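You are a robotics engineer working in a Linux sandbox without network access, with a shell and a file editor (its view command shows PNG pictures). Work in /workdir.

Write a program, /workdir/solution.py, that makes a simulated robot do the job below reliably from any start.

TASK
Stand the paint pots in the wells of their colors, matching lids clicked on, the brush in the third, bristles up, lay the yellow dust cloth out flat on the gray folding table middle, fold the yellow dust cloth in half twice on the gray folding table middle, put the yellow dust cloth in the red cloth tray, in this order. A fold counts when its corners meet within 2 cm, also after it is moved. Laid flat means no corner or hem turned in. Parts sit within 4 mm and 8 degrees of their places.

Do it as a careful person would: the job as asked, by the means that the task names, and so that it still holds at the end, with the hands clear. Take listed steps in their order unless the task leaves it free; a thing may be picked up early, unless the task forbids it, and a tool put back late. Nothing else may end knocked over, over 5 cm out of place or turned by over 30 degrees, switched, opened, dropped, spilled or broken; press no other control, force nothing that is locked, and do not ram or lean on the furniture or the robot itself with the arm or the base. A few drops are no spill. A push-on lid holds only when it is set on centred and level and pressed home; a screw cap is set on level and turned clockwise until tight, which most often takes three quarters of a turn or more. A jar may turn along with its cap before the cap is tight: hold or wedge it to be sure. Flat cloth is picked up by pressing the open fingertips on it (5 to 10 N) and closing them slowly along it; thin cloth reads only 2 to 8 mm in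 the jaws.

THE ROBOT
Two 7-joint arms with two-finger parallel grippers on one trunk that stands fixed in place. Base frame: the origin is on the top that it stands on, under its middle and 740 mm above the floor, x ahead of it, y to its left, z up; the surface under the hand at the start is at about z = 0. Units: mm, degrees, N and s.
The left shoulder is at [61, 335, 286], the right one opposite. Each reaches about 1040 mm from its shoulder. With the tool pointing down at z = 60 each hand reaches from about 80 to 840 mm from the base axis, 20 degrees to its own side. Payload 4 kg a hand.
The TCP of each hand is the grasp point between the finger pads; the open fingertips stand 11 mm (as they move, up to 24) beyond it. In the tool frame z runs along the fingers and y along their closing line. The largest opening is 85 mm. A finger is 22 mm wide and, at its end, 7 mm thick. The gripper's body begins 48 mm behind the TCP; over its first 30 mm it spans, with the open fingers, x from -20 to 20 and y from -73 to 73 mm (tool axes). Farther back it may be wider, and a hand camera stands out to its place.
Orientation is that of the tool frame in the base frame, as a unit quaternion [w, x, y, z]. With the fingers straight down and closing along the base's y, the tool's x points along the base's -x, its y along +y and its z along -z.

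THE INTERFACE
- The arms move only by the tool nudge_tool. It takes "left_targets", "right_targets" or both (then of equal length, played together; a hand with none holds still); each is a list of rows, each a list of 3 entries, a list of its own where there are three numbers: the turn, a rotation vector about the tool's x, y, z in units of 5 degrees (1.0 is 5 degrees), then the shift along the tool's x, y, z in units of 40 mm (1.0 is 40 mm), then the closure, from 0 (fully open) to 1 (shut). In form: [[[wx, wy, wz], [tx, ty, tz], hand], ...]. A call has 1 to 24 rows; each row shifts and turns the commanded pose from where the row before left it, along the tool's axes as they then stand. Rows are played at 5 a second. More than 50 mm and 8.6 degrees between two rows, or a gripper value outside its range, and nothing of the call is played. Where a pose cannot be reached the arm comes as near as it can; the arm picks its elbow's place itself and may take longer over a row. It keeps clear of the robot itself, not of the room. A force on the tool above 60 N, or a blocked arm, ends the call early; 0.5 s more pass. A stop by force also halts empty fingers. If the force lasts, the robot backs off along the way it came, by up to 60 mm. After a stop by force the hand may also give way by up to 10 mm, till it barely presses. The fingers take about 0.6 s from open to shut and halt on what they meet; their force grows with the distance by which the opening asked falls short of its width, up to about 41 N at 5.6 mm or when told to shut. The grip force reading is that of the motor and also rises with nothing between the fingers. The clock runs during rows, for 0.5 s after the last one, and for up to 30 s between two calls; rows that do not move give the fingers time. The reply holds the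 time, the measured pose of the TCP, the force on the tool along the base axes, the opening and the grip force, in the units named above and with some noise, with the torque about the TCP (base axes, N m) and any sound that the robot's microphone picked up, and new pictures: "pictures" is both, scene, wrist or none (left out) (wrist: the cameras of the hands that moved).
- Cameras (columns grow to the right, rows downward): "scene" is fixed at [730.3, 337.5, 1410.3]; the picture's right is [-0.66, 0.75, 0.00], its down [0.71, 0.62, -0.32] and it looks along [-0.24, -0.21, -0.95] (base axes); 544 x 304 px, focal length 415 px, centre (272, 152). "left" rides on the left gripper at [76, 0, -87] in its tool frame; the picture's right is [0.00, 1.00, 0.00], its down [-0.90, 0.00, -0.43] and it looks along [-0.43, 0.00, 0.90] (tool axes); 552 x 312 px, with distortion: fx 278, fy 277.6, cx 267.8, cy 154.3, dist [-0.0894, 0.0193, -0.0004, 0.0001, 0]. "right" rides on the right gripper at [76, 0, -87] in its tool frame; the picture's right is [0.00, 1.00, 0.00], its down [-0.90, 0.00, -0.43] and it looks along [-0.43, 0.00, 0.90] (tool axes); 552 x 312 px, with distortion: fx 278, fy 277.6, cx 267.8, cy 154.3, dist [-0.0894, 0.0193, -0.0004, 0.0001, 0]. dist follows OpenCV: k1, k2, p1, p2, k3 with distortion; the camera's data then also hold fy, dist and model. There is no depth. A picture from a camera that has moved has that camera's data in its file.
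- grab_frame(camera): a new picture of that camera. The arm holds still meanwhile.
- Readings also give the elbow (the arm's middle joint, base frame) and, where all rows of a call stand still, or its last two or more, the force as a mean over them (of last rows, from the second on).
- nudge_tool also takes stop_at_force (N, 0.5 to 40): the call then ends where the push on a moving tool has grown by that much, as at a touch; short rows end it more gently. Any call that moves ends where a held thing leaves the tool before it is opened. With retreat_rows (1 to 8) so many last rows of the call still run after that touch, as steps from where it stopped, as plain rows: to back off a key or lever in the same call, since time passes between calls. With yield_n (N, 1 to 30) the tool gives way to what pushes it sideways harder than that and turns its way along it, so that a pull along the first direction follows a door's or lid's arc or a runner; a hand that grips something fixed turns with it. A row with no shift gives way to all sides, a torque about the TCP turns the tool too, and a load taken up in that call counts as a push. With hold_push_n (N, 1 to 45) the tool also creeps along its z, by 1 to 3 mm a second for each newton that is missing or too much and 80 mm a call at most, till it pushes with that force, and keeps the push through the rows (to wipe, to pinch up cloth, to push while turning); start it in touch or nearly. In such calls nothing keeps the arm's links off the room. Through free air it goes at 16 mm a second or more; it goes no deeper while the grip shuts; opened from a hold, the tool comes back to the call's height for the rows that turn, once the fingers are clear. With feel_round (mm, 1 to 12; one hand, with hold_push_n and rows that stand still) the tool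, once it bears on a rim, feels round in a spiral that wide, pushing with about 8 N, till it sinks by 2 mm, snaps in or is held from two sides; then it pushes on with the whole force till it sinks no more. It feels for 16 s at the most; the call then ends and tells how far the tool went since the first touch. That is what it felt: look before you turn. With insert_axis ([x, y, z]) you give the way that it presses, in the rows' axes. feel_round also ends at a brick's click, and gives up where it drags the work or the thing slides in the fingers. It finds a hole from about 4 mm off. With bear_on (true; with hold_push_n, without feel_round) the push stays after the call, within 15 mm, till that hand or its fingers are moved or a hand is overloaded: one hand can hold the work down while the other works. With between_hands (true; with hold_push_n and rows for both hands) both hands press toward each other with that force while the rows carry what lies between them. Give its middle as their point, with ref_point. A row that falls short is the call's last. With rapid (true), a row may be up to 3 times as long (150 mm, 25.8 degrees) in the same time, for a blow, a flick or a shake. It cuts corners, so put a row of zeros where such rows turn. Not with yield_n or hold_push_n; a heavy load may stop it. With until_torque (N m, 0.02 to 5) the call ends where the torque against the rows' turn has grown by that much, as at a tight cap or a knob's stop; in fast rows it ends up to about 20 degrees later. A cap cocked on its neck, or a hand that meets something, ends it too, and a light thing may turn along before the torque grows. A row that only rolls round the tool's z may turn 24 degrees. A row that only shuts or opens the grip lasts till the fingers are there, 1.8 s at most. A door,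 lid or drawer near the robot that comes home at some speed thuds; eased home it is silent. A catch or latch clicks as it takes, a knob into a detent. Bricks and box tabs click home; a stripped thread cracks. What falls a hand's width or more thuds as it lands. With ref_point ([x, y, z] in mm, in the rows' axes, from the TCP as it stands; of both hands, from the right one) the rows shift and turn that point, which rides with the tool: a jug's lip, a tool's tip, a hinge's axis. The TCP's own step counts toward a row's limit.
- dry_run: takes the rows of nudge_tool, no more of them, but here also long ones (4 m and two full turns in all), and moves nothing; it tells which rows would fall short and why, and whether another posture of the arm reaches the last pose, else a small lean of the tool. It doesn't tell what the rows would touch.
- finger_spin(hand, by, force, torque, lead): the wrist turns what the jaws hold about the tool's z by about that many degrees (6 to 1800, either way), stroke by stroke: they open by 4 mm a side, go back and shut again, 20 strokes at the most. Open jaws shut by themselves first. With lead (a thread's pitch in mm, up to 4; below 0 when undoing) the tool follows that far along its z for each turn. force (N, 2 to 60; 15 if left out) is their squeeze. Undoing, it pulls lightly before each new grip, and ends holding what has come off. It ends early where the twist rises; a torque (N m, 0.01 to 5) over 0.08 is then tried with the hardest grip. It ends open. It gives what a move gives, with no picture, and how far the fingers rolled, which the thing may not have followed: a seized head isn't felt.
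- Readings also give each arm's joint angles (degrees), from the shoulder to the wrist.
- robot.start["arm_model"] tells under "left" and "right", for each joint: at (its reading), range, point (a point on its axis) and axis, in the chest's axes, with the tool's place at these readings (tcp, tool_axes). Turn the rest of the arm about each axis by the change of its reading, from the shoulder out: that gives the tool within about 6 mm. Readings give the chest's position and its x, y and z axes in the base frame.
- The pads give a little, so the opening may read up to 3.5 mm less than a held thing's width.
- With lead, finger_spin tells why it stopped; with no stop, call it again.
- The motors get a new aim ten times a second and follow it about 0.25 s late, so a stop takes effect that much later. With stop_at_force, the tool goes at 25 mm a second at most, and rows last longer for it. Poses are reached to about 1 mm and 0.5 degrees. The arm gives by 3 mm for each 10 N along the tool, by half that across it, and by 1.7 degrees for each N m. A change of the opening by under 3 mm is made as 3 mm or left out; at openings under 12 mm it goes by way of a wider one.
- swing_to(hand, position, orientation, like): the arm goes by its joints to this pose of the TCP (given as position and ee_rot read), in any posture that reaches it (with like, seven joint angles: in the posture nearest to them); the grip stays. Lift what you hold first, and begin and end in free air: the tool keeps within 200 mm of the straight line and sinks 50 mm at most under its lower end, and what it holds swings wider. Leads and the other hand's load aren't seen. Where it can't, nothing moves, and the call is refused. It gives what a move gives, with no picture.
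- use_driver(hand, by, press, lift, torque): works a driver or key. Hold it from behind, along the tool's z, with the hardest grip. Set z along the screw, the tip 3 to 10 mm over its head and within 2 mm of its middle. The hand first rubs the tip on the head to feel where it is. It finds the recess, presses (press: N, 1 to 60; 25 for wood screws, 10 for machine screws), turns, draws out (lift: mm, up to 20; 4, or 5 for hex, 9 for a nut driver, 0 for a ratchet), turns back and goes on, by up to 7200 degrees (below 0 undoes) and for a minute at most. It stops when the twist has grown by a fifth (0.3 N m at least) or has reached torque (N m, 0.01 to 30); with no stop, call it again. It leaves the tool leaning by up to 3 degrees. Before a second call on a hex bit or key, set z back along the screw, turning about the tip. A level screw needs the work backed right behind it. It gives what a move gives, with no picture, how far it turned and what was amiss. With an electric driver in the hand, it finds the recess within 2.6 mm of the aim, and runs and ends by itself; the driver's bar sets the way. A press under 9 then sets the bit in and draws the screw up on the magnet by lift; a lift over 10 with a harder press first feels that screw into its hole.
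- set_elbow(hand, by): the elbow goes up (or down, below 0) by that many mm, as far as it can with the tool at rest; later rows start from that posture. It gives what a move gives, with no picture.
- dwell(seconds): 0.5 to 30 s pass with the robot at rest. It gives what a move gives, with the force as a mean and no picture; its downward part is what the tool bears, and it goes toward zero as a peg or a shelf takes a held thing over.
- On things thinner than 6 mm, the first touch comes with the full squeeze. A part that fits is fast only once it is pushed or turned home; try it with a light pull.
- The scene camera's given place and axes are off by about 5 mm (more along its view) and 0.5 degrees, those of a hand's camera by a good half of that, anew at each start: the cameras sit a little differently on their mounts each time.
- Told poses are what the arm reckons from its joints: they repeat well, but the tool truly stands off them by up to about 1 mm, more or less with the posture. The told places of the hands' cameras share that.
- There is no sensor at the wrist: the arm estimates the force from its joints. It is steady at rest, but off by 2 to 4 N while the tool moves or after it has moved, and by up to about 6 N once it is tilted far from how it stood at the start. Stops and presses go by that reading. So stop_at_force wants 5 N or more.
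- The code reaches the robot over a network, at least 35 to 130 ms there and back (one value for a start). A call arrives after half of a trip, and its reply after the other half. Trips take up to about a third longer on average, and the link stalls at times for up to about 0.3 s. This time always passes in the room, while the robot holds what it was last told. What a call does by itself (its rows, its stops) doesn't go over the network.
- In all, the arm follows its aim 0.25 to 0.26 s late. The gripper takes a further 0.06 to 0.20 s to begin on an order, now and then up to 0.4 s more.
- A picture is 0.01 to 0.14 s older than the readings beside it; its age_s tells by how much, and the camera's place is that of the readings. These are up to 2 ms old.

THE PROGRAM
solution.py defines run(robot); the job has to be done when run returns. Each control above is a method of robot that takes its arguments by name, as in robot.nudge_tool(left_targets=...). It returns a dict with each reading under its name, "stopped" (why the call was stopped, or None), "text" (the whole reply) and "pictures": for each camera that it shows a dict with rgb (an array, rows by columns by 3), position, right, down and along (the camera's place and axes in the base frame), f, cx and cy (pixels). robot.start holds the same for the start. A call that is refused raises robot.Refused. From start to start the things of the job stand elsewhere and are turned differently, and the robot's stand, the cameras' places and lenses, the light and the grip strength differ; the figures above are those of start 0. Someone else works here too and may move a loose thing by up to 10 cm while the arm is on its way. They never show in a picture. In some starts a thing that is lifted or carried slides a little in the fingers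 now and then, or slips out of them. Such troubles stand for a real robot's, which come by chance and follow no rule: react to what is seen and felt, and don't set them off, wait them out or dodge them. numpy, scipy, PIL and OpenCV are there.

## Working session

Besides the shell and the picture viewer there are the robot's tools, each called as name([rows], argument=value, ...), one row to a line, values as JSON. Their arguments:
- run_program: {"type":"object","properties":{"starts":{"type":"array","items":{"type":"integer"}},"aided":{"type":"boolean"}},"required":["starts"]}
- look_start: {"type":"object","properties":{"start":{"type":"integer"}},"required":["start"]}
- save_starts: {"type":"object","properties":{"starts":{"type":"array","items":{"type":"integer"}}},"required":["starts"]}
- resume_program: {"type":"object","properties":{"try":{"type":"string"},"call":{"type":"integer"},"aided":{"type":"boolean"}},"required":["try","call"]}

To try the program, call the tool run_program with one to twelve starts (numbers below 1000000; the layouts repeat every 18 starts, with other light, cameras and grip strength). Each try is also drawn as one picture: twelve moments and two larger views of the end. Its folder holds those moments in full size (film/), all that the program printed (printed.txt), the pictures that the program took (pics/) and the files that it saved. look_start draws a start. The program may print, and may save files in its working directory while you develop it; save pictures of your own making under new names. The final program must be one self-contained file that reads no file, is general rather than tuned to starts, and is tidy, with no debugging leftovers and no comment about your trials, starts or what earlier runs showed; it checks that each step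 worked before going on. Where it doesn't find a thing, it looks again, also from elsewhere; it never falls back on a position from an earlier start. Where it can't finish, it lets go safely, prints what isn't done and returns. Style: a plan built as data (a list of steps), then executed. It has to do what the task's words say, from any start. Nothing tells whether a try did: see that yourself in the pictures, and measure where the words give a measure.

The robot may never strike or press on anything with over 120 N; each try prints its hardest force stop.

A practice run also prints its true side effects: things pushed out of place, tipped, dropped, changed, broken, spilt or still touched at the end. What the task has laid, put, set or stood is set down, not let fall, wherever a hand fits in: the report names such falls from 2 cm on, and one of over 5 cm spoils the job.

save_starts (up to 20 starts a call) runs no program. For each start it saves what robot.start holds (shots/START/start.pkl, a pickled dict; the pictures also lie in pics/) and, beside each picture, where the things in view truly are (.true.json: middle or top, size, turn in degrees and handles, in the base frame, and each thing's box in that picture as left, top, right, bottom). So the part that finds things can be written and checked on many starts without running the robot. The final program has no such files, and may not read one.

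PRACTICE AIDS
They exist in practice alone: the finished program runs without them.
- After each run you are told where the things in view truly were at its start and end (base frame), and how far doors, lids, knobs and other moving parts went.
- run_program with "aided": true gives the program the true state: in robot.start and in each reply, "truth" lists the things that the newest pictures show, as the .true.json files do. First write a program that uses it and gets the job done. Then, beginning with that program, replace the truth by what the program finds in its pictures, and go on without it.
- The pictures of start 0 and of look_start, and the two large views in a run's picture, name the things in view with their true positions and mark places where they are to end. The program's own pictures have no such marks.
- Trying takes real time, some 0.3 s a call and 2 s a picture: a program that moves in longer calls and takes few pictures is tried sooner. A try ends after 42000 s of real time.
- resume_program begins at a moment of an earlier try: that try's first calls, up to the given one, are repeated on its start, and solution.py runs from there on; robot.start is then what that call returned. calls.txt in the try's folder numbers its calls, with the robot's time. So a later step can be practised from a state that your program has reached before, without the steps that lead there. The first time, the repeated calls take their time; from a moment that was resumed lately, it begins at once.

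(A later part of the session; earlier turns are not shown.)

```bash
cd /workdir; cat src/g_cloth.py
```

```text
# ---------------------------------------------------------------- handling the cloth
# Most moves with the cloth are of one kind: pinch it, let it hang, glide it onto the table and let go.
# Held by two corners it spreads out. Held by the ends of its middle line it falls in half, corner on corner.

MIDDLE_SIZE = 400.0
ROBOT_BLOCKS = [block((0, 0), (0, 0), 50, 60), block((0, 0), (42, 0), 32, 110),
                block((61, 335), (61, 335), 54, 300), block((61, -335), (61, -335), 54, 300)]


@dataclasses.dataclass
class Grip:
    """A place to pinch: the fingers close along the heading, give or take the play in degrees."""
    xy: np.ndarray
    heading: float
    opening: float
    play: float = 0.0
    height: float = 2.0
    upright: float = 12.0       # the lean that costs one
    slant: float = None         # at a corner: from the heading to the line that halves the corner
    curled: bool = False        # at a corner: whether its tip is turned under


@dataclasses.dataclass
class Hold:
    """How the cloth hangs from its grips, and how it is to lie behind them when it has landed."""
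    grips: list
    span: float                 # between the hands
    drop: float                 # from the fingertips down to the hem
    lead: float                 # of the cloth ahead of the hands
    width: float
    body: float = None          # held by an edge or a corner: the heading from there into the cloth
    lean: tuple = (0.0,)        # of the fingers, in the last keys
    strict: float = 12.0        # the miss of that lean that costs one
    rear: tuple = (0.0, 0.0)    # toward the side that had better trail, as long as the cost of its leading
    bias: float = 0.0           # of the pinches, toward the side that will trail
    stray: float = 25.0         # the cost of landing wholly outside the table's middle
    nearest: float = 0.0        # the least x that is sought for the middle of the landed cloth
    then: object = None         # from a flight to the holds that may come next, the likeliest first
    after: object = None        # from a flight to the further cost of how it leaves the cloth
    EXACT = 0                   # in so many last keys the lean has to be the wished one

    @property
    def length(self):
        return self.drop + self.lead

    @property
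    def glide(self):
        """Rows of distance ahead and height of the fingertips that lay the cloth out behind them, hem first."""
        drop = self.drop
        return np.array([(0, drop + 18), (70, drop - 22), (drop / 2 + 58, drop / 2), (drop + 14, 32), (drop + 36, 18)])


class Lay(Hold):
    """A hold by an edge. Its glide ends straight down, so that the held hem lands ahead, and with a stroke onward."""
    OVER, SLANT, BACK, PULL, LEAN, EXACT = 28.0, -4.0, 22.0, 2.8, 28.0, 2

    @property
    def length(self):
        return self.drop + self.lead + 20

    @property
    def glide(self):
        drop, end = self.drop, self.drop + 32
        return np.vstack([super().glide[:3], (drop + 10, self.OVER + 16), (end, self.OVER),
                          (end + self.SLANT, 10), (end + self.SLANT, 5), (end + 35, 5)])


@dataclasses.dataclass
class Flight:
    """A planned move: each hand's grip and its keys from the pinch on, and how the cloth lands."""
    cost: float
    hold: Hold
    grips: dict
    keys: dict
    course: float
    ahead: np.ndarray           # at the pinch: toward the side of the cloth that will lead
    shape: np.ndarray           # the landed cloth's corners, the two by the hands first

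    def part(self, first, last=None):
        return [keys[first:last] for keys in self.keys.values()]


class ClothHandler:
    """Plans and makes single moves with the cloth."""

    def __init__(self, scene):
        self.scene, self.body = scene, scene.body

    # ------------------------------------------------------------ planning

    @staticmethod
    def pinch_ways(hand, grip):
        """The ways down onto a grip, with their costs."""
        ways, costs = [], []
        for turn in (0.0, -grip.play, grip.play)[:3 if grip.play else 1]:
            for yaw in hand.yaws(grip.xy, grip.heading + 90 + turn):
                for lean in (0, -4, 4, -10, 10, -20, 20):
                    low = tip_pose(grip.xy + heading(yaw) * lean * 0.4, grip.height + abs(lean) * 0.17, yaw,
                                   heading(yaw) * lean, grip.opening)
                    ways.append([moved(low, dz=SAFE_HEIGHT), moved(low, dz=40), low])
                    costs.append((turn / 15) ** 2 + (lean / grip.upright) ** 2)
        return np.array(ways), np.array(costs)

    def pinches(self, grips, keep=3):
        """The cheapest ways to take the grips, no two alike in their wrists' turns: (cost, {hand: (grip, pose)})."""
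        body, found = self.body, []
        for hands in itertools.permutations(body.hands):
            options = [self.pinch_ways(hand, grip) for hand, grip in zip(hands, grips)]
            options += [(np.array([[body.rest_pose(hands[1])] * 3]), 0.0)] * (2 - len(grips))
            trials = [Rehearsal(hand, ways, body.blocks(), steps=1) for hand, (ways, _) in zip(hands, options)]
            costs = [trial.cost + extra for trial, (_, extra) in zip(trials, options)]
            picks = np.array(list(itertools.product(*[np.argsort(cost)[:10] for cost in costs])))
            gaps = gap_between(trials[0].balls[picks[:, 0]], COARSE_RADII, trials[1].balls[picks[:, 1]], COARSE_RADII)
            total = sum(cost[pick] for cost, pick in zip(costs, picks.T)) + 2 * tightest(gaps, 10, 45)
            seen = []
            for i in np.argsort(total):
                lows = np.array([trial.ways[pick, -1] for trial, pick in zip(trials, picks[i])])
                if total[i] < FORBIDDEN and all(abs(lows[:, 3] - other).max() > 90 for other in seen):
                    seen.append(lows[:, 3])
                    found.append((float(total[i]), dict(zip(hands, zip(grips, lows)))))
        return sorted(found, key=lambda option: option[0])[:keep]

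    def ease(self, grips):
        """The cost of taking these grips."""
        return min([FORBIDDEN] + [cost for cost, _ in self.pinches(grips, 1)])

    def outside(self, corners):
        """The share of a rectangle that lies outside the table's middle."""
        u, v = (share.reshape(-1, 1) for share in np.meshgrid(*[np.linspace(0.03, 0.97, 12)] * 2))
        points = corners[..., :1, :] + u * (corners[..., 1:2, :] - corners[..., :1, :]) \
            + v * (corners[..., 3:, :] - corners[..., :1, :])
        return np.clip((abs(points - self.scene.middle).max(-1) - MIDDLE_SIZE / 2) / 24 + 0.5, 0, 1).mean(-1)

    def room(self, points):
        """How far these places on the table are from the robot and from all that stands there."""
        tray = self.scene.tray
        beside = (abs(spun(points - tray.xy, -tray.yaw)) - (tray.LENGTH / 2, tray.WIDTH / 2)).max(-1)
        return np.minimum(plan_gap(points, np.array(ROBOT_BLOCKS + self.body.things())).min(-1), beside)

    def landings(self, hold):
        """Places to land the cloth on: rows of cost, the hands' last x and y, and their course; and the cloth's corners."""
        shifts = np.array([(x, y) for x in range(-40, 161, 20) for y in range(-120, 121, 30)], float)
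        centres = np.maximum(self.scene.middle, (hold.nearest, -math.inf)) + shifts
        along, aside = np.linspace(20 - hold.glide[-1, 0], hold.lead + 6, 21), np.linspace(-0.5, 0.5, 17) * hold.width
        swept = np.array([*itertools.product(along, aside[::8]), *itertools.product(along[::10], aside)])
        rows, corners = [], []
        for course in range(-180, 180, 15):
            ends = centres + heading(course) * (hold.length / 2 - hold.lead)
            shapes = centres[:, None] + rectangle((0, 0), course, hold.length, hold.width)
            cost = hold.stray * self.outside(shapes) + (shifts ** 2).sum(1) / 130 ** 2 \
                + 2 * squeeze(self.room(ends[:, None] + spun(swept, course)).min(1), 4, 25)
            best = np.argsort(cost)[[0, 1, 2, 4, 7, 11, 17, 25]]
            rows.append(np.c_[cost[best], ends[best], np.full(len(best), course)]), corners.append(shapes[best])
        rows, corners = np.vstack(rows), np.vstack(corners)
        return rows[rows[:, 0] < FORBIDDEN], corners[rows[:, 0] < FORBIDDEN]

    @staticmethod
    def ways(hold, taken, ends, courses):
        """For each landing, each hand's keys from the pinch to the end of the glide, and how far the cloth turns."""
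        glide, places = hold.glide, np.array([grip.xy for grip, _ in taken.values()])
        centre = places.mean(0)
        line = bearing(places[0] - places[-1]) if len(places) == 2 else hold.body + 90
        if hold.body is None:
            turns = wrap(courses - line - 90, 180)
        else:
            ahead = line + 90 + 180 * (abs(wrap(line + 90 - hold.body)) < 90)
            turns = wrap(courses - ahead)
        onward = np.array([heading(course) for course in courses])
        shares = np.r_[0, 0, 0.33, 0.67, [1] * (1 + len(glide))]
        ways = {}
        for (hand, (grip, low)), side in zip(taken.items(), (1, -1) if len(places) == 2 else (0,)):
            half = np.array([[heading(line + turn * share) * side for share in shares] for turn in turns])
            keys = np.zeros(half.shape[:2] + (7,))
            keys[:, :, :2] = centre + (ends - onward * glide[-1, 0] - centre)[:, None] * shares[:, None] + half * hold.span / 2
            keys[:, 5:, :2] += onward[:, None] * glide[:, :1]
            keys[:, 0, :2] = grip.xy
            keys[:, :, 2] = np.r_[max(min(110.0, hold.drop / 2), tip_of(low)[2]), [hold.drop + 45] * 4, glide[:, 1]]
            twist = 0.0
            if grip.slant is not None:
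                twist = wrap(bearing(-heading(line) * side - heading(ahead)) - grip.heading - grip.slant)
            keys[:, :, 3] = low[3] + turns[:, None] * shares + twist * np.r_[0, 0.5, [1] * (3 + len(glide))]
            ways[hand] = keys
        wishes = onward[:, None] * np.r_[[0] * (len(shares) - len(hold.lean)), hold.lean][:, None]
        leans = easy_leans({hand: keys[:, :, :3].reshape(-1, 3) for hand, keys in ways.items()}, wishes.reshape(-1, 2))
        for hand, (grip, low) in taken.items():
            keys = ways[hand]
            misses, last = leans[hand].reshape(wishes.shape) - wishes, len(shares) - hold.EXACT
            misses[:, last:] *= np.maximum(0, 1 - 6 / (np.linalg.norm(misses[:, last:], axis=2, keepdims=True) + 1e-9))
            keys[:, :, 4:6] = wishes + misses
            keys[:, 0, 4:6] = (keys[:, 0, 4:6] + low[4:6]) / 2
            ways[hand] = np.concatenate([np.tile(low, (len(turns), 1, 1)), by_tips(keys)], 1)
            ways[hand][:, :2, :2] -= hold.bias * np.array([[heading(angle)] for angle in courses - turns])
        return ways, turns

    def flights(self, hold, pinches=None):
        """The flights that can be made with a hold, the easiest first."""
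        pinches = pinches or self.pinches(hold.grips)
        rows, shapes = self.landings(hold) if pinches else ((), ())
        flights = []
        for cost, taken in pinches if len(rows) else ():
            ways, turns = self.ways(hold, taken, rows[:, 1:3], rows[:, 3])
            ahead = np.array([heading(angle) for angle in rows[:, 3] - turns])
            total = cost + rows[:, 0] + (turns / 120) ** 2 + np.maximum(0, ahead @ hold.rear)
            easy, onward = np.ones(len(rows), bool), np.array([heading(course) for course in rows[:, 3]])
            for hand, keys in ways.items():
                leans = (keys[:, -len(hold.lean):, 4:6] * onward[:, None]).sum(2)
                total += (((leans - hold.lean) / hold.strict) ** 2).mean(1)
                if hold.EXACT:
                    total += 1.5 * np.maximum(leans[:, -1], 0) + np.linalg.norm(keys[:, -1, 4:6], axis=1) / 3
                azimuth = np.degrees(np.arctan2(*(keys[:, :, 1::-1] - hand.model.shoulder[1::-1]).transpose(2, 0, 1)))
                easy &= abs(keys[:, :, 3] - azimuth).max(1) < 185
            ranks = ((rows[:, 3] == rows[:, 3:]) & (total < total[:, None])).sum(1)
            picks = np.flatnonzero(easy)[np.argsort((total + 0.8 * ranks)[easy])[:52]]
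            strains = self.body.rate({hand: keys[picks] for hand, keys in ways.items()}) if len(picks) else ()
            flights += [(Flight(total[i] + strain, hold, {hand: grip for hand, (grip, _) in taken.items()},
                                {hand: keys[i] for hand, keys in ways.items()}, rows[i, 3], ahead[i], shapes[i]), strain)
                        for i, strain in zip(picks, strains)]
        flights.sort(key=lambda pair: pair[0].cost)
        for flight, strain in flights[:3] if flights and flights[0][0].cost >= FORBIDDEN else ():
            eased, flight.keys = self.body.polish(flight.keys, np.r_[[0.02] * (len(hold.glide) + 4), 0.1, 0.3])
            flight.cost += eased - strain
        return sorted((flight for flight, _ in flights if flight.cost < FORBIDDEN), key=lambda flight: flight.cost)

    def plan(self, hold):
        """The best flight for a hold, with a view to the move that is to follow it; or None."""
        tried = []
        for flight in self.flights(hold):
            if flight.cost >= min([FORBIDDEN] + [other.cost - 0.3 for other in tried]) or len(tried) == 16:
                break
            if all(abs(flight.shape - other.shape).max() > 45 for other in tried):
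                flight.cost += hold.after(flight) if hold.after else 0
                if hold.then:
                    flight.cost += min(FORBIDDEN / 2, max(self.ease(following.grips) for following in hold.then(flight)))
                tried.append(flight)
        tried.sort(key=lambda flight: flight.cost)
        best = None
        for flight in tried[:5]:
            if best and best.cost < flight.cost + 1.5:
                break
            if hold.then and flight.cost < FORBIDDEN / 2:
                following = self.flights(hold.then(flight)[0])
                flight.cost += min(following[0].cost, FORBIDDEN / 4) * 0.7 if following else FORBIDDEN / 2
            best = flight if not best or flight.cost < best.cost else best
        return best

    # ------------------------------------------------------------ moving

    def press(self, lows, force):
        """Sets the fingertips on the cloth at these poses; a hand with none keeps out of the way."""
        body = self.body
        body.travel({hand: moved(lows[hand], dz=SAFE_HEIGHT) if hand in lows else body.rest_pose(hand) for hand in body.hands})
        body.play_out(Path(*lows).to(*[moved(low, dz=14) for low in lows.values()]))
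        for hand in lows:
            hand.aim = moved(hand.pose, opening=hand.aim[6])
        body.play_out(Path(*lows).to(*[moved(low, dz=1) for low in lows.values()], rows=2))
        self.bear_down(list(lows), force)

    def bear_down(self, hands, force):
        self.body.play(Path(*hands).to(*[hand.braced(force) for hand in hands], rows=3).wait(1), hold_push_n=force)

    def slide_jaws(self, hands, openings, force, stroke=(0.0, 0.0)):
        """Opens or closes the fingers step by step while their tips stay pressed on the cloth.

        The tips reach out as they close, and the hand makes room for that a row late, so that the push never drops."""
        path, step = Path(*hands), np.array(stroke) / len(openings)
        rises = 0.6 * np.diff(tip_reach(np.r_[hands[0].aim[6], openings]))
        for opening, rise in zip(openings, rises if rises.sum() < 0 else np.r_[0.3, rises]):
            path.to(*[moved(p, step, rise, opening) for p in path.ends()])
        self.body.play(path.wait(2) if step.any() else path, hold_push_n=force)

    def rise_to(self, hands, height, speed):
        self.body.play_out(Path(*hands).to(*[moved(hand.aim, dz=height - tip_of(hand.aim)[2]) for hand in hands], speed=speed))

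    def pinch(self, flight, force):
        """Pinches the cloth up and lifts it a little; gives the thickness in each of the hold's grips."""
        hands, opening = list(flight.keys), flight.hold.grips[0].opening
        self.press({hand: keys[0] for hand, keys in flight.keys.items()}, force)
        self.slide_jaws(hands, [*np.linspace(opening, 14, max(2, round(opening / 16)))[1:], 0.0], force)
        self.rise_to(hands, 26, 60)
        return np.array([hand.opening for hand in hands])

    def put_back(self, flight, opening):
        """Undoes a pinch: the fingers draw the cloth flat again as they open."""
        hands = list(flight.keys)
        self.rise_to(hands, 4, 60)
        self.bear_down(hands, 7)
        self.slide_jaws(hands, np.linspace(14, opening, round(opening / 14)), 7)
        self.rise_to(hands, 35, 90)

    def hang(self, flight):
        """Lifts the pinched cloth and draws the hands apart, a hem till it is taut. The rest of the flight keeps that span."""
        hands, wide = list(flight.keys), [keys[2] for keys in flight.keys.values()]
        by_hem = isinstance(flight.hold, Lay)
        slack = max(-8.0 * by_hem, flight.hold.span - apart(flight.hold.grips[0].xy, flight.hold.grips[-1].xy))
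        line = unit((tip_of(wide[0]) - tip_of(wide[-1]))[:2])

        def widened(by):
            return [moved(p, side * line * by / 2) for p, side in zip(wide, (1, -1))]

        def tension():
            return float((hands[-1].force - hands[0].force)[:2] @ line / 2)

        self.body.play_out(Path(*hands).through(flight.part(1, 2), 130).through([[p] for p in widened(-slack)], 190).wait(1))
        if len(hands) < 2:
            return
        gain, idle = -min(slack, 16) * by_hem, None
        if slack + gain > 8 and self.body.play(Path(*hands).to(*widened(gain), speed=14), stop_at_force=12):
            gain = apart(*[tip_of(hand.pose) for hand in hands]) - flight.hold.span - 8
        for gain in np.arange(gain, min(gain + 37, 25), 4) if by_hem else ():
            self.body.play_out(Path(*hands).to(*widened(gain)).wait(3))
            idle = np.clip(tension(), 0, 4) if idle is None else idle
            if tension() - idle > Lay.PULL:
                break
        self.change_span(flight, gain)

    def change_span(self, flight, gain):
        """Fits the rest of a flight to the span that the cloth has allowed. With a much shorter one it is planned anew."""
        first, second = flight.part(2)
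        lines = (first - second)[:, :2] / np.linalg.norm((first - second)[:, :2], axis=1, keepdims=True)
        first[:, :2] += lines * gain / 2
        second[:, :2] -= lines * gain / 2
        if gain < -14:
            taken = {hand: (flight.grips[hand], keys[0]) for hand, keys in flight.keys.items()}
            others = self.flights(dataclasses.replace(flight.hold, span=flight.hold.span + gain), [(0.0, taken)])
            if not others:
                raise Trouble("the cloth is held too short to be laid out")
            flight.keys, flight.course, flight.shape = others[0].keys, others[0].course, others[0].shape

    def glide(self, flight):
        """Lets the pinched cloth hang, and lays it out behind the hands."""
        hands = list(flight.keys)
        self.hang(flight)
        self.body.raise_elbows(hands, 15)
        self.body.play_out(Path(*hands).through(flight.part(2, 7), 190).wait(4))
        self.body.raise_elbows(hands, 12)
        self.body.play_out(Path(*hands).through(flight.part(7, 9), 150).through(flight.part(9, 11), 90))

    def let_go(self, flight):
        """Lets go of a crease and draws the fingers off it."""
        path = Path(*flight.keys).grip(36, 2).wait(1)
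        self.body.play_out(path.to(*[moved(p, heading(flight.course) * 40, 30) for p in path.ends()], speed=80).up(70))

    def set_down(self, flight):
        """Lands the held hem. The fingers open, pressed on it, as they stroke onward, and so draw the pinches flat.

        A curled tip is first wiped open on the table. Where the arms have no room for all this, the hem is just let go."""
        body, hands, onward = self.body, list(flight.keys), heading(flight.course)
        body.raise_elbows(hands, 9)
        path = Path(*hands)
        if body.foresee({hand: np.vstack([hand.aim, keys[-3:]]) for hand, keys in flight.keys.items()})[1].min() < 14:
            body.play_out(path.grip(44, 3).up(100))
            return
        if any(grip.curled for grip in flight.grips.values()):
            path.to(*[moved(keys[-3], -onward * Lay.BACK, -1) for keys in flight.keys.values()], speed=60)
        landed = [moved(keys[-2], dz=np.linalg.norm(keys[-2, 4:6]) * 0.17) for keys in flight.keys.values()]
        body.play_out(path.through(flight.part(-3, -2), 60).to(*landed, speed=60).wait(1))
        self.bear_down(hands, 9)
        self.slide_jaws(hands, np.linspace(12, 44, 5), 9, onward * np.diff(flight.hold.glide[-2:, 0]))
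        body.play_out(Path(*hands).up(30, speed=90).up(70))

    def pat(self, spots, outward, height=2.0, sweep=0.0):
        """Presses the cloth flat with the shut fingertips, spot after spot. They sweep outward so far before they press."""
        body, options = self.body, []
        for hand in body.hands:
            ways, costs = [], []
            for yaw, lean, aside in itertools.product(hand.yaws(spots[0], bearing(outward) + 90), (0, -10, 10, -20, 20), (0, -5, 5)):
                lows = [tip_pose(spot, height + abs(aside) * 0.19, yaw, outward * lean + across(outward) * aside)
                        for spot in (spots[0], spots[-1])]
                first = moved(lows[0], -outward * sweep)
                ways.append([moved(first, dz=SAFE_HEIGHT), first, *lows, moved(lows[1], dz=SAFE_HEIGHT)])
                costs.append((lean / 14) ** 2 + (aside / 4) ** 2 + abs(yaw - hand.aim[3]) / 180)
            costs = body.rate({hand: np.array(ways)}) + costs
            options.append((costs.min() + (hand is body.right), hand, ways[np.argmin(costs)]))
        cost, hand, way = min(options, key=lambda option: option[0])
        if cost >= FORBIDDEN:
            for part in np.array_split(spots, 2) if len(spots) > 2 else ():
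                self.pat(part, outward, height, sweep)
            return
        body.travel({other: way[0] if other is hand else body.rest_pose(other) for other in body.hands})
        path = Path(hand)
        for low in np.linspace(way[2], way[3], len(spots)):
            first = moved(low, -outward * sweep)
            body.play_out(path.to(moved(first, dz=26)).through([[moved(first, dz=3), moved(low, dz=3)]], 60))
            body.play(Path(hand).wait(5), hold_push_n=14)
            path = Path(hand).to(moved(low, dz=26))
        body.play_out(path.up(100))

    def drag(self, corners, goal):
        """Slides a folded cloth, with the open fingertips pressed on its middle, till its corners lie at the goal."""
        hand, start, end = self.body.left, corners.mean(0), goal.mean(0)
        diagonal = bearing(corners[3] - corners[1])
        shares, ways, costs = np.linspace(0, 1, 7), [], []
        least = wrap(bearing(goal[3] - goal[1]) - diagonal)
        for bow, late, yaw, lean, whole in itertools.product((0, 0.12, -0.1, -0.2), (0.0, 0.35), hand.yaws(start, diagonal, 45),
                                                             (0, -8, 8, -16, 16), (least, least + 360)[:1 + (least < -90)]):
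            places = start + np.outer(shares, end - start) + np.outer(np.sin(np.pi * shares ** 0.7), across(end - start) * bow)
            turns = whole * np.clip((shares - late) / 0.6, 0, 1)
            room = self.room(np.array([place + spun(corners - start, turn) for place, turn in zip(places, turns)]))
            ways.append([pose(place, 7 + abs(lean) * 0.17, yaw + turn, heading(yaw + turn) * lean, 80) for place, turn in zip(places, turns)])
            costs.append(abs(bow) * 8 + abs(lean) / 4 + late + abs(whole) / 90 + abs(wrap(yaw - diagonal - 90, 180)) / 20
                         + 3 * np.minimum(squeeze(room[1:].min(), 0, 30), 20))
        ways = by_tips(ways)
        costs = self.body.rate({hand: ways}) + costs
        if costs.min() >= FORBIDDEN:
            raise Trouble("no way to slide the cloth")
        way = ways[np.argmin(costs)]
        self.press({hand: way[0]}, 9)
        self.body.play(Path(hand).through([way[1:] + np.eye(7)[2] * (hand.aim[2] - way[0, 2])], 90).wait(1), hold_push_n=9)
        self.body.play_out(Path(hand).up(30, speed=80).up(70))
```

```bash
cd /workdir; cat src/a_core.py src/b_plan.py
```

```text
import contextlib
import dataclasses
import functools
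import itertools
import math
import re

import cv2
import numpy as np
from scipy import ndimage, optimize
from scipy.spatial.transform import Rotation

FULL_OPEN = 85.0
CAMERA_TILT = 25.5
CAMERA_PLACE = np.array([76.0, 0.0, -87.0])
WRIST_TO_TCP = 309.5
GIVE = 0.3                      # mm that the arm gives along the tool for each newton
JOINT_GIVE = np.array([0.07, 0.075, 0.06, 0.05, 0, 0, 0])       # degrees that each joint gives for each N m


class Trouble(Exception):
    """A step cannot go on as planned."""


# ---------------------------------------------------------------- geometry
# A hand's pose is seven numbers: x, y, z of the TCP, the heading of the tool's x (the camera's side),
# the lean of the fingers toward the base's x and y, in degrees, and the opening.

def unit(v):
    v = np.asarray(v, float)
    return v / max(np.linalg.norm(v), 1e-9)


def apart(a, b):
    return float(np.linalg.norm(np.asarray(a)[:2] - np.asarray(b)[:2]))


def heading(degrees):
    return np.array([math.cos(math.radians(degrees)), math.sin(math.radians(degrees))])


def bearing(v):
    return math.degrees(math.atan2(v[1], v[0]))


def wrap(degrees, period=360.0):
    return (degrees + period / 2) % period - period / 2


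def across(v):
    return np.array([-v[1], v[0]])


def spun(v, degrees):
    """Vectors in the plane, turned anticlockwise."""
    c, s = heading(degrees)
    return np.asarray(v, float) @ np.array([[c, s], [-s, c]])


def pose(xy, z, yaw, lean=(0.0, 0.0), opening=FULL_OPEN):
    return np.array([xy[0], xy[1], z, yaw, lean[0], lean[1], opening], float)


def axes_of(p):
    """The tool's axes, as columns, for one pose or an array of poses."""
    flat = np.radians(np.reshape(p, (-1, 7))[:, 3:6])
    zero = np.zeros(len(flat))
    c, s = np.cos(flat[:, 0]), np.sin(flat[:, 0])
    upright = np.stack([c, s, zero, s, -c, zero, zero, zero, zero - 1], 1).reshape(-1, 3, 3)
    lean = Rotation.from_rotvec(np.c_[flat[:, 2], -flat[:, 1], zero]).as_matrix()
    return (lean @ upright).reshape(np.shape(p)[:-1] + (3, 3))


def pose_of(position, axes, near_yaw, opening):
    z = axes[:, 2]
    lean = unit(z[:2]) * math.degrees(math.acos(np.clip(-z[2], -1, 1)))
    upright = Rotation.from_rotvec([-lean[1], lean[0], 0.0], degrees=True).as_matrix() @ axes
    return pose(position, position[2], near_yaw + wrap(bearing(upright[:, 0]) - near_yaw), lean, opening)


def moved(p, dxy=(0.0, 0.0), dz=0.0, opening=None):
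    p = p + np.array([dxy[0], dxy[1], dz, 0, 0, 0, 0.0])
    if opening is not None:
        p[6] = opening
    return p


def tip_reach(opening):
    """How far the fingertips stand beyond the TCP at this opening."""
    return 24.0 - 0.935 * (56.94 - np.sqrt(57.15 ** 2 - (opening / 2 - 4.9) ** 2))


def tip_pose(xy, z, yaw, lean=(0.0, 0.0), opening=0.0):
    """The pose that puts the middle between the fingertips at this place."""
    return by_tips(pose(xy, z, yaw, lean, opening))


def by_tips(poses):
    """Poses given by the place of the fingertips, as poses of the TCP."""
    poses = np.array(poses)
    poses[..., :3] -= axes_of(poses)[..., 2] * tip_reach(poses[..., 6, None])
    return poses


def tip_of(p):
    return p[:3] + axes_of(p)[:, 2] * tip_reach(p[6])


def view_pose(xy, height, yaw, tilt=CAMERA_TILT, opening=FULL_OPEN):
    """The pose whose camera looks at this place from this height: straight down at the full tilt."""
    p = pose(np.asarray(xy)[:2] + heading(yaw) * height * math.tan(math.radians(CAMERA_TILT - tilt)),
             height, yaw, heading(yaw) * tilt, opening)
    p[:3] -= axes_of(p) @ CAMERA_PLACE
    return p


def rows_between(a, b, step=45.0, angle=8.0):
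    d = b - a
    tilt, lean = math.hypot(d[4], d[5]), max(math.hypot(a[4], a[5]), math.hypot(b[4], b[5]))
    return max(np.linalg.norm(d[:3]) / step, math.hypot(abs(d[3]) + tilt * lean / 120, tilt) / angle)


# ---------------------------------------------------------------- the arms

class Kinematics:
    """An arm's joints, worked for many postures at once."""

    def __init__(self, model, chest, chest_axes, sign):
        frame = np.array(chest_axes, float).T
        self.sign = sign
        self.rest = np.radians(model["at"])
        self.limits = np.array(model["range"], float)
        self.points = np.array(model["point"]) @ frame.T + chest
        self.axes = np.array([unit(a) for a in model["axis"]]) @ frame.T
        self.skews = np.array([np.cross(np.eye(3), a) for a in self.axes])
        self.tcp = frame @ model["tcp"] + chest
        self.tool = Rotation.from_matrix(frame @ np.array(model["tool_axes"]).T).as_matrix()
        self.foot, self.shoulder = self.points[0], self.points[1]
        self.upper = np.linalg.norm(self.points[3] - self.points[1])
        self.fore = np.linalg.norm(self.points[5] - self.points[3])

    def forward(self, q):
        """For each posture: the TCP, the tool's axes, and each joint's point and axis."""
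        rot, shift = np.tile(np.eye(3), (len(q), 1, 1)), np.zeros((len(q), 3))
        points, axes = np.empty((len(q), 7, 3)), np.empty((len(q), 7, 3))
        for i, skew in enumerate(self.skews):
            points[:, i], axes[:, i] = rot @ self.points[i] + shift, rot @ self.axes[i]
            angle = (q[:, i] - self.rest[i])[:, None, None]
            rot = rot @ (np.eye(3) + np.sin(angle) * skew + (1 - np.cos(angle)) * (skew @ skew))
            shift = points[:, i] - rot @ self.points[i]
        return rot @ self.tcp + shift, rot @ self.tool, points, axes

    def follow(self, q, poses, rounds=3):
        """The postures that the least joint motion reaches, their joints' points, and the misses in mm."""
        goal, q = axes_of(poses), q.copy()
        for left in range(rounds, -1, -1):
            tcp, tool, points, axes = self.forward(q)
            twist = np.cross(tool, goal, axis=1).sum(2) / 2
            miss = np.c_[poses[:, :3] - tcp, 200 * twist]
            size = np.linalg.norm(miss, axis=1)
            if not left or size.max() < 1:
                return q, points, size
            jac = np.concatenate([np.cross(axes, tcp[:, None] - points), 200 * axes], 2)
            miss *= np.minimum(1, 120 / np.maximum(size, 1e-6))[:, None]
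            q += (jac @ np.linalg.solve(jac.transpose(0, 2, 1) @ jac + 60 * np.eye(6), miss[..., None]))[..., 0]

    def upright(self, poses):
        """The postures with the elbow up that reach these poses."""
        z = axes_of(poses)[:, :, 2]
        arm = poses[:, :3] - WRIST_TO_TCP * z - self.shoulder
        span = np.clip(np.linalg.norm(arm, axis=1), abs(self.upper - self.fore) + 1, self.upper + self.fore - 1)
        azimuth = np.arctan2(arm[:, 1], arm[:, 0])
        lift = np.arctan2(np.hypot(arm[:, 0], arm[:, 1]), arm[:, 2]) - np.arccos(
            (self.upper ** 2 + span ** 2 - self.fore ** 2) / (2 * self.upper * span))
        bend = np.arccos((span ** 2 - self.upper ** 2 - self.fore ** 2) / (2 * self.upper * self.fore))
        pitch = np.arctan2(z[:, 0] * np.cos(azimuth) + z[:, 1] * np.sin(azimuth), z[:, 2]) % (2 * np.pi)
        roll = -self.sign * (np.radians(poses[:, 3]) - azimuth)
        q = np.c_[-self.sign * azimuth, lift, 0 * lift, bend, 0 * lift, pitch - lift - bend, roll]
        return self.follow(q, poses, 12)[0]


def swivel(points):
    """How far the elbow has swung out of the upright plane through the shoulder and the wrist, in degrees."""
    upper, reach = points[..., 3, :] - points[..., 1, :], points[..., 5, :] - points[..., 1, :]
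    side = np.cross([0, 0, 1.0], reach)
    over = np.cross(reach, side) / np.linalg.norm(reach, axis=-1, keepdims=True)
    return abs(np.degrees(np.arctan2((upper * side).sum(-1), (upper * over).sum(-1))))


class Hand:
    """One arm: its model, its newest readings and the pose that it was last told."""

    def __init__(self, side, start):
        self.side = side
        self.sign = 1 if side == "left" else -1
        self.model = Kinematics(start["arm_model"][side], np.array(start["chest position"]), start["chest axes"],
                                self.sign)
        self.read(start)
        self.aim = moved(self.pose, opening=FULL_OPEN)

    def read(self, reply):
        def get(name):
            return np.array(reply[f"{self.side}_{name}"], float)

        w, x, y, z = get("ee_rot")
        self.joints = np.radians(get("joint angles"))
        self.swivel = float(swivel(self.model.forward(self.joints[None])[2])[0])
        self.force = get("wrist_force")
        self.opening = float(get("gripper_width"))
        rolled = self.joints.copy()
        rolled[[4, 6]] = 0
        axes = self.model.forward(rolled[None])[3][0]
        yaw = wrap(bearing(axes[5]) - 90) - self.sign * math.degrees(
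            self.joints[6] + self.joints[4] * math.cos(self.joints[5]))
        self.pose = pose_of(get("position"), Rotation.from_quat([x, y, z, w]).as_matrix(), yaw, self.opening)

    def braced(self, force):
        """The aim that keeps the hand in its place, and level, while the arm gives under this push from below."""
        _, _, points, axes = self.model.forward(self.joints[None])
        levers = np.cross(axes[0], tip_of(self.pose) - points[0])
        turns = JOINT_GIVE * levers[:, 2] * force / 1000
        shift, tilt = np.radians(turns) @ levers, turns @ axes[0]
        return self.aim - (shift[0], shift[1], 0, 0, -tilt[1], tilt[0], 0)

    def outward(self, xy):
        """The heading from the shoulder to this place: the middle of the wrist's range there."""
        return bearing(np.asarray(xy)[:2] - self.model.shoulder[:2])

    def yaws(self, xy, yaw, period=180.0):
        """The headings, whole periods from this one, that lie in the wrist's range at this place."""
        middle = self.outward(xy)
        first = middle + wrap(yaw - middle, period)
        count = int(180 / period) + 1
        return [first + k * period for k in range(-count, count + 1) if abs(first + k * period - middle) < 165]


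class Path:
    """Rows for one hand or both, gathered before they are played."""

    def __init__(self, *hands):
        self.hands = hands
        self.rows = {hand: [hand.aim] for hand in hands}

    def ends(self):
        return [self.rows[hand][-1] for hand in self.hands]

    def to(self, *goals, speed=220.0, rows=1):
        """Straight on to one pose for each hand, at most at this speed in mm/s."""
        count = max([rows] + [math.ceil(rows_between(a, b, speed / 5) - 1e-6) for a, b in zip(self.ends(), goals)])
        for hand, start, goal in zip(self.hands, self.ends(), goals):
            self.rows[hand] += [start + (goal - start) * i / count for i in range(1, count + 1)]
        return self

    def through(self, keys, speed=220.0):
        """On through a list of poses for each hand, without halting at them."""
        keys = np.array([np.vstack([start, way]) for start, way in zip(self.ends(), keys)])
        legs = [max(rows_between(a, b, speed / 5) for a, b in zip(keys[:, i], keys[:, i + 1])) + 1e-6
                for i in range(keys.shape[1] - 1)]
        marks = np.r_[0, np.cumsum(legs)]
        times = np.linspace(0, marks[-1], math.ceil(marks[-1]) + 1)[1:]
        for hand, way in zip(self.hands, keys):
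            self.rows[hand] += list(np.array([np.interp(times, marks, column) for column in way.T]).T)
        return self

    def up(self, dz, **how):
        return self.to(*[moved(p, dz=dz) for p in self.ends()], **how)

    def grip(self, opening, rows=1):
        return self.to(*[moved(p, opening=opening) for p in self.ends()], rows=rows)

    def wait(self, rows):
        return self.to(*self.ends(), rows=rows)


# ---------------------------------------------------------------- rehearsing a motion

FORBIDDEN = 100.0               # the cost from which a way is not gone
SAFE_HEIGHT = 130.0             # fingertips this high pass over all that stands on the table
SWING_HEIGHT = 180.0            # and from this height they do so in a swing, which may sink

# Balls that cover the hand, in the tool's axes: x, y when shut, y gained for each mm of opening, z, radius.
FINGER_BALLS = np.array([(x, s * y, s * 0.5, z, r) for s in (-1, 1) for x, y, z, r in (
    (-6, 3, -5, 5), (6, 3, -5, 5), (-5, 5, -18, 7), (5, 5, -18, 7), (0, 9, -32, 11), (0, 16, -48, 15))])
PALM_BALLS = np.array([(0, -41, -0.14, -68, 22), (0, 41, 0.14, -68, 22), (0, 0, 0, -75, 28), (0, 0, 0, -115, 44),
                       (0, 0, 0, -160, 46), (0, 0, 0, -210, 46), (0, 0, 0, -260, 48), (0, 0, 0, -310, 54),
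                       (78, 0, 0, -97, 33), (45, 0, 0, -120, 30)])
HAND_BALLS = np.vstack([FINGER_BALLS, PALM_BALLS])
COLUMN_HEIGHTS = np.arange(30.0, 300, 50)
BALL_RADII = np.r_[HAND_BALLS[:, 4], [48.0] * 4, [54.0] * 6, [52.0] * len(COLUMN_HEIGHTS)]
OUTER = slice(0, len(HAND_BALLS))
COARSE = np.r_[4, 10, len(FINGER_BALLS):len(BALL_RADII)]
COARSE_RADII = BALL_RADII[COARSE] + np.r_[18, 18, [0] * (len(COARSE) - 2)]
DRIFT_RADII = COARSE_RADII + 16 * (COARSE >= len(HAND_BALLS))       # an elbow's place is less sure than a hand's
# The robot's own middle: its foot, the plate on it, the mast and the head.
TRUNK_BALLS = np.array([(0, 0, 15, 54), (45, 0, 98, 36), (0, 0, 98, 40), (-50, 0, 98, 40), (-100, 0, 98, 45)]
                       + [(-0.27 * z, 0, 100 + z, 32) for z in range(40, 800, 45)] + [(-220, 0, 950, 130)], float)


def hand_balls(poses):
    opening = poses[..., 6, None]
    z = HAND_BALLS[:, 3] + (np.arange(len(HAND_BALLS)) < len(FINGER_BALLS)) * tip_reach(opening)
    local = np.stack([HAND_BALLS[:, 0] + 0 * z, HAND_BALLS[:, 1] + HAND_BALLS[:, 2] * opening, z], -1)
    return poses[..., None, :3] + local @ np.swapaxes(axes_of(poses), -1, -2)


def arm_balls(model, poses, points):
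    shoulder, elbow, wrist = (points[..., i, None, :] for i in (1, 3, 5))
    column = np.c_[np.tile(model.foot[:2], (len(COLUMN_HEIGHTS), 1)), COLUMN_HEIGHTS]
    return np.concatenate([hand_balls(poses),
                           wrist + (elbow - wrist) * np.linspace(0.2, 0.8, 4)[:, None],
                           elbow + (shoulder - elbow) * np.linspace(0, 0.85, 6)[:, None],
                           np.broadcast_to(column, poses.shape[:-1] + column.shape)], -2)


def subdivided(rows, parts):
    """Rows along the second axis, with each step between them cut into so many parts."""
    steps = [rows[:, :-1] + np.diff(rows, axis=1) * i / parts for i in range(1, parts + 1)]
    return np.concatenate([rows[:, :1], np.stack(steps, 2).reshape(len(rows), -1, *rows.shape[2:])], 1)


def gap_between(a, a_radii, b, b_radii):
    """The least gap between two sets of balls, over all leading axes."""
    square = (a ** 2).sum(-1)[..., :, None] + (b ** 2).sum(-1)[..., None, :] - 2 * a @ np.swapaxes(b, -1, -2)
    return (np.sqrt(np.maximum(square, 0)) - a_radii[:, None] - b_radii).min((-1, -2))


def block(a, b, radius, height):
    """Something that stands on the table: a line in the plane, a radius round it, and its height."""
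    return np.array([a[0], a[1], b[0], b[1], radius, height], float)
< truncated lines 330-385 >
....0, 0.0])
    grid = LEANS[..., :1] * line + LEANS[..., 1:] * line[..., ::-1] * [-1, 1]
    costs, splays = {}, {}
    for hand, side in zip(tips, (1, -1)):
        splays[hand] = line * side * np.clip((160 - span) / 6, 0, 12) * (span > 1)
        costs[hand] = lean_strains(hand, tips[hand], grid + splays[hand]) \
            + ((grid - wishes[:, None, None]) ** 2).sum(-1) / 15 ** 2
    shared = sum(cost.min(2, keepdims=True) for cost in costs.values())
    leans = {}
    for hand, cost in costs.items():
        cost = np.where(span[..., 0] < 200, cost - cost.min(2, keepdims=True) + shared, cost)
        weight = np.exp(-4 * (cost - cost.min((1, 2), keepdims=True)))[..., None]
        leans[hand] = (weight * grid).sum((1, 2)) / weight.sum((1, 2)) + splays[hand][:, 0, 0]
    return leans


class Rehearsal:
    """Ways that one hand might go, each a list of key poses, tried on the arm's model."""

    def __init__(self, hand, ways, blocks, steps=3, from_here=False):
        self.ways = np.array(ways)
        model, poses = hand.model, subdivided(self.ways, steps)
        q = np.tile(hand.joints, (len(ways), 1)) if from_here else model.upright(poses[:, 0])
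        joints, points, misses = [], [], []
        for i in range(poses.shape[1]):
            q, at, miss = model.follow(q, poses[:, i], 6)
            joints.append(q), points.append(at), misses.append(miss)
        joints, points = np.degrees(np.stack(joints, 1)), np.stack(points, 1)
        self.swivel = swivel(points)
        balls = arm_balls(model, *[subdivided(rows, 4 if from_here else 1) for rows in (poses, points)])
        self.balls, hand_only = balls[:, :, COARSE], (balls[:, :, OUTER], BALL_RADII[OUTER])
        self.trunk_gap = gap_between(self.balls, DRIFT_RADII, TRUNK_BALLS[:, :3], TRUNK_BALLS[:, 3])
        own, palm = len(BALL_RADII) - len(COLUMN_HEIGHTS) - 1, len(FINGER_BALLS)
        cost = functools.partial(tightest, leaving=from_here)
        self.parts = {
            "reach": squeeze(-np.max(misses, 0), -6.0, -2.0),
            "joints": cost(np.minimum(joints - model.limits[:, 0], model.limits[:, 1] - joints),
                           np.array([8, 8, 8, 2.5, 8, 3, 7]), np.array([40, 30, 60, 14, 50, 15, 35])).sum(1),
            "posture": (np.minimum(joints[:, int(from_here):, 1].min(1), 0) / 16) ** 2 + (self.swivel.max(1) / 40) ** 2,
            "trunk": cost(self.trunk_gap, 8, 35),
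            "column": cost(gap_between(*hand_only, balls[:, :, own:], BALL_RADII[own:]), 15, 45),
            "things": 3 * cost(block_gap(*hand_only, blocks[1:]), 1.5, 14),
            "table": cost(block_gap(balls[:, :, palm:own], BALL_RADII[palm:own], blocks[:1]), 6, 20)}
        self.cost = sum(self.parts.values())

    def clear_of(self, balls):
        return tightest(gap_between(self.balls, COARSE_RADII, balls, COARSE_RADII), 10, 45)


class Body:
    """The robot's controls."""

    def __init__(self, robot):
        self.robot = robot
        self.left, self.right = self.hands = [Hand(side, robot.start) for side in ("left", "right")]
        self.reply = robot.start
        self.heard, self.row_reached = "", 0
        self.table = table_top(1e4)
        self.things = lambda: []

    def blocks(self):
        """The table's top and then all that stands on it."""
        return [self.table] + self.things()

    def other(self, hand):
        return self.right if hand is self.left else self.left

    def take(self, reply):
        self.reply = reply
        self.heard += reply["text"]
        for hand in self.hands:
            hand.read(reply)
        return reply["stopped"]

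    @staticmethod
    def row(a, b):
        axes = axes_of(a)
        spin = Rotation.from_matrix(axes.T @ axes_of(b)).as_rotvec(degrees=True) / 5
        return [spin.tolist(), (axes.T @ (b[:3] - a[:3]) / 40).tolist(), float(np.clip(1 - b[6] / FULL_OPEN, 0, 1))]

    def foresee(self, rows):
        """For each hand at each of its rows: how far its elbow will have swung, and the arm's gap to the rest of the robot."""
        trials = [Rehearsal(hand, [poses], [self.table], 1, True) for hand, poses in rows.items()]
        between = gap_between(trials[0].balls, COARSE_RADII, trials[1].balls, COARSE_RADII) if len(trials) == 2 else math.inf
        return (np.array([trial.swivel[0] for trial in trials]),
                np.array([np.minimum(trial.trunk_gap, between + 12)[0, ::4] for trial in trials]))

    def rows_at_ease(self, path, first):
        """How many rows of a path, from this one on, can be played before an elbow has drifted far, or near the robot."""
        rows = {hand: np.array(path.rows[hand][first:first + 25]) for hand in path.hands}
        if not any(len(poses) > 2 and rows_between(poses.min(0), poses.max(0)) > 1.2 for poses in rows.values()):
            return 24
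        swivels, gaps = self.foresee({hand: poses[::2] for hand, poses in rows.items()})
        return min([24, *2 * np.flatnonzero(np.any((swivels > 50) | (swivels > 14) & (gaps < 22), 0)) - 2])

    def play(self, path, **options):
        """Plays a path; tells why it stopped early, or None."""
        first, count = 0, len(path.rows[path.hands[0]]) - 1
        while first < count:
            length = 24 if options else self.rows_at_ease(path, first)
            if length < 3:
                self.raise_elbows(path.hands, 9)
                length = max(3, self.rows_at_ease(path, first))
            rows = {hand: path.rows[hand][first:first + length + 1] for hand in path.hands}
            targets = {hand.side + "_targets": [self.row(a, b) for a, b in zip(poses, poses[1:])]
                       for hand, poses in rows.items()}
            stopped = self.take(self.robot.nudge_tool(**targets, **options))
            for hand, poses in rows.items():
                hand.aim = poses[-1]
                if stopped or "hold_push_n" in options or rows_between(hand.aim, hand.pose, 1.6, 1.0) > 1:
                    down = axes_of(hand.pose)[:, 2]
                    load = -float(hand.force @ down)
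                    hand.aim = moved(hand.pose, opening=hand.aim[6])
                    hand.aim[:3] += down * GIVE * (load if load > 4 and not stopped else 0)
            if stopped:
                row = re.search(r"row (\d+)", stopped)
                self.row_reached = min(count, first + (int(row.group(1)) if row else length))
                return stopped
            first += length
        return None

    def play_out(self, path):
        """Plays a path to its end, also where the cloth leaves a hand on the way; tells whether it did leave."""
        stopped, left = self.play(path), False
        while stopped:
            if "left the tool" not in stopped:
                raise Trouble(f"the way is barred: {stopped}")
            rest = [path.rows[hand][self.row_reached:] for hand in path.hands]
            path, left = Path(*path.hands).through(rest, 130), True
            stopped = self.play(path)
        return left

    def rate(self, ways):
        """The cost of each way. Both hands go the ways of the same number together; a hand with none rests."""
        trials = [Rehearsal(hand, ways.get(hand, [[self.rest_pose(hand)]]), self.blocks()) for hand in self.hands]
        return sum(trial.cost + tightest(trial.trunk_gap[:, -4:], 19, 36) for trial in trials) \
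            + 2 * trials[0].clear_of(trials[1].balls)

    def polish(self, ways, stiffness, rounds=5, count=36):
        """Searches at random for leans that make these ways easier; the fingertips keep their places.

        For each key, the stiffness is the cost of ten degrees; the first key keeps its lean. Gives the cost and the ways."""
        random = np.random.default_rng(0)
        tips = {hand: np.array([np.r_[tip_of(p), p[3:]] for p in way]) for hand, way in ways.items()}
        places = np.linspace(0, 4, len(stiffness))[:, None]
        blend = np.maximum(0, 1 - abs(places - np.arange(1, 5)))
        blend[1:, 0] = np.maximum(blend[1:, 0], places[1:, 0] < 1)
        best, spread = np.zeros((len(ways), 4, 2)), 9.0
        for _ in range(rounds):
            shape = (count,) + best.shape
            draws = best + spread * (random.normal(size=shape) * 0.6 + random.normal(size=(count, 1, 4, 2)) * 0.7) \
                * (random.random((count, 1, 4, 1)) < 0.7)
            draws[0] = best
            offsets = np.zeros((count, len(ways), len(stiffness), 7))
            offsets[..., 4:6] = blend @ draws
            tried = {hand: by_tips(keys + offsets[:, i]) for i, (hand, keys) in enumerate(tips.items())}
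            costs = self.rate(tried) + ((offsets / 10) ** 2).sum((1, 3)) @ stiffness
            i = np.argmin(costs)
            best, spread = draws[i], spread * (0.9 if costs[i] > FORBIDDEN else 0.6)
        return float(costs[i]), {hand: keys[i] for hand, keys in tried.items()}

    def swing(self, hand, goal):
        """Goes by the joints to this pose, with the elbow up; tells what hindered it, or None."""
        if tip_of(hand.aim)[2] < SWING_HEIGHT - 10:
            self.play(Path(hand).up(SWING_HEIGHT - tip_of(hand.aim)[2]))
        x, y, z, w = Rotation.from_matrix(axes_of(goal)).as_quat()
        like = np.degrees(hand.model.upright(goal[None])[0])
        try:
            stopped = self.take(self.robot.swing_to(hand=hand.side, position=goal[:3].tolist(),
                                                    orientation=[w, x, y, z], like=like.tolist()))
        except self.robot.Refused as refusal:
            return str(refusal)
        hand.aim = moved(hand.pose, opening=hand.aim[6])
        return stopped

    def rest_pose(self, hand):
        return pose((410, 450) if hand is self.left else (420, -350), 260, 5, opening=hand.aim[6])

    def routes(self, hand, goal):
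        """Ways of five keys from where the hand is to the goal: at once, early or late, over the top or by the side."""
        start, rest = hand.aim, self.rest_pose(hand)
        quarters = [start + (goal - start) * i / 4 for i in range(5)]
        bow = np.outer([0, 0.8, 1, 0.8, 0], np.eye(7)[2] * 90)
        out = np.outer([0, 0.8, 1, 0.8, 0], np.r_[heading(hand.outward(quarters[2])) * 110, np.zeros(5)])
        rest[3] = quarters[2][3]
        ways = np.array([quarters, quarters + bow, quarters + out, quarters + out + bow,
                         [start, quarters[2], goal, goal, goal], [start, start, start, quarters[2], goal],
                         [start, rest, rest, rest, goal], [start, rest, goal, goal, goal]])
        lengths = [sum(rows_between(a, b) for a, b in zip(way, way[1:])) for way in ways]
        return ways, np.array(lengths) / 25 + [0, 0.1, 0.1, 0.2, 0.3, 0.3, 0.3, 0.3]

    def best_route(self, goals):
        """The best routes of the left and the right hand to their goals, and their cost."""
        routes = [self.routes(hand, goals[hand]) for hand in self.hands]
        trials = [Rehearsal(hand, ways, self.blocks(), from_here=True) for hand, (ways, _) in zip(self.hands, routes)]
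        left, right = (trial.cost + extra for trial, (_, extra) in zip(trials, routes))
        gaps = gap_between(trials[0].balls[:, :, None], COARSE_RADII, trials[1].balls.swapaxes(0, 1), COARSE_RADII)
        total = left[:, None] + right + 2 * tightest(gaps, 8, 45, True)
        i, j = np.unravel_index(np.argmin(total), total.shape)
        return (routes[0][0][i], routes[1][0][j]), float(total[i, j])

    def route(self, goals):
        """The best routes to the goals, and their cost; a hand with no goal gives way if it must."""
        ways, cost = self.best_route({hand: goals.get(hand, hand.aim) for hand in self.hands})
        if len(goals) == 1 and cost > 2:
            aside = self.best_route({hand: goals.get(hand, self.rest_pose(hand)) for hand in self.hands})
            ways, cost = min((ways, cost), (aside[0], aside[1] + 0.5), key=lambda choice: choice[1])
        return ways, cost

    def go(self, ways):
        moving = {hand: way for hand, way in zip(self.hands, ways) if np.ptp(way, axis=0).max() > 1e-6}
        return self.play(Path(*moving).through(moving.values())) if moving else None

    def draw_near(self, goals):
        """Goes a part of the way and sets the elbows right there, since they drift on long ways; tells whether it could."""
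        for shares in ((1, 0.7), (0.7, 1), (0.7, 0.7), (1, 0), (0, 1), (0.4, 0.4)):
            ways, cost = self.best_route({hand: hand.aim + (goals.get(hand, hand.aim) - hand.aim) * share
                                          for hand, share in zip(self.hands, shares)})
            if cost < 8:
                stopped = self.go(ways)
                self.raise_elbows(self.hands, 9)
                return not stopped
        return False

    def travel(self, goals):
        """Takes the hands through free air to these poses."""
        low = [hand for hand in goals if tip_of(hand.aim)[2] < SAFE_HEIGHT - 25
               and np.linalg.norm((hand.aim - goals[hand])[:3]) > 45]
        if low:
            self.play(Path(*low).to(*[moved(hand.aim, dz=SAFE_HEIGHT - tip_of(hand.aim)[2]) for hand in low]))
        self.raise_elbows(goals, 28)
        ways, cost = self.route(goals)
        if cost >= FORBIDDEN and self.draw_near(goals):
            ways, cost = self.route(goals)
        stopped = self.go(ways) if cost < FORBIDDEN else self.swing_round(goals)
        if not stopped and not self.arrived(goals):
            stopped = self.swing_round(goals) or (None if self.arrived(goals) else "an arm fell short")
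        if stopped:
            raise Trouble(f"the way is barred: {stopped}")

    def raise_elbows(self, hands, drift):
        """Brings back up the elbows that have swung sideways by more than so many degrees."""
        for hand in hands:
            if hand.swivel > drift:
                with contextlib.suppress(self.robot.Refused):
                    self.take(self.robot.set_elbow(hand=hand.side, by=150))

    def arrived(self, goals):
        """Whether the hands are at their goals, with the arms at ease."""
        self.raise_elbows(goals, 13)
        return all(rows_between(hand.pose, goal, 12, 5) < 1 and hand.swivel < 40 for hand, goal in goals.items())

    def swing_round(self, goals):
        """Reaches the goals by the joints and by way of the rest poses, where no straight route serves."""
        for hand in sorted(self.hands, key=lambda hand: -hand.sign * hand.aim[1]):
            if rows_between(hand.aim, self.rest_pose(hand)) > 0.5 or hand.swivel > 25:
                self.swing(hand, self.rest_pose(hand))
        ways, cost = self.best_route({hand: goals.get(hand, hand.aim) for hand in self.hands})
        if cost < FORBIDDEN:
            return self.go(ways)
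        for hand, goal in goals.items():
            stopped = self.swing(hand, moved(goal, dz=max(0.0, SWING_HEIGHT - tip_of(goal)[2])))
            if stopped:
                return stopped
        return self.play(Path(*goals).to(*goals.values()))
```

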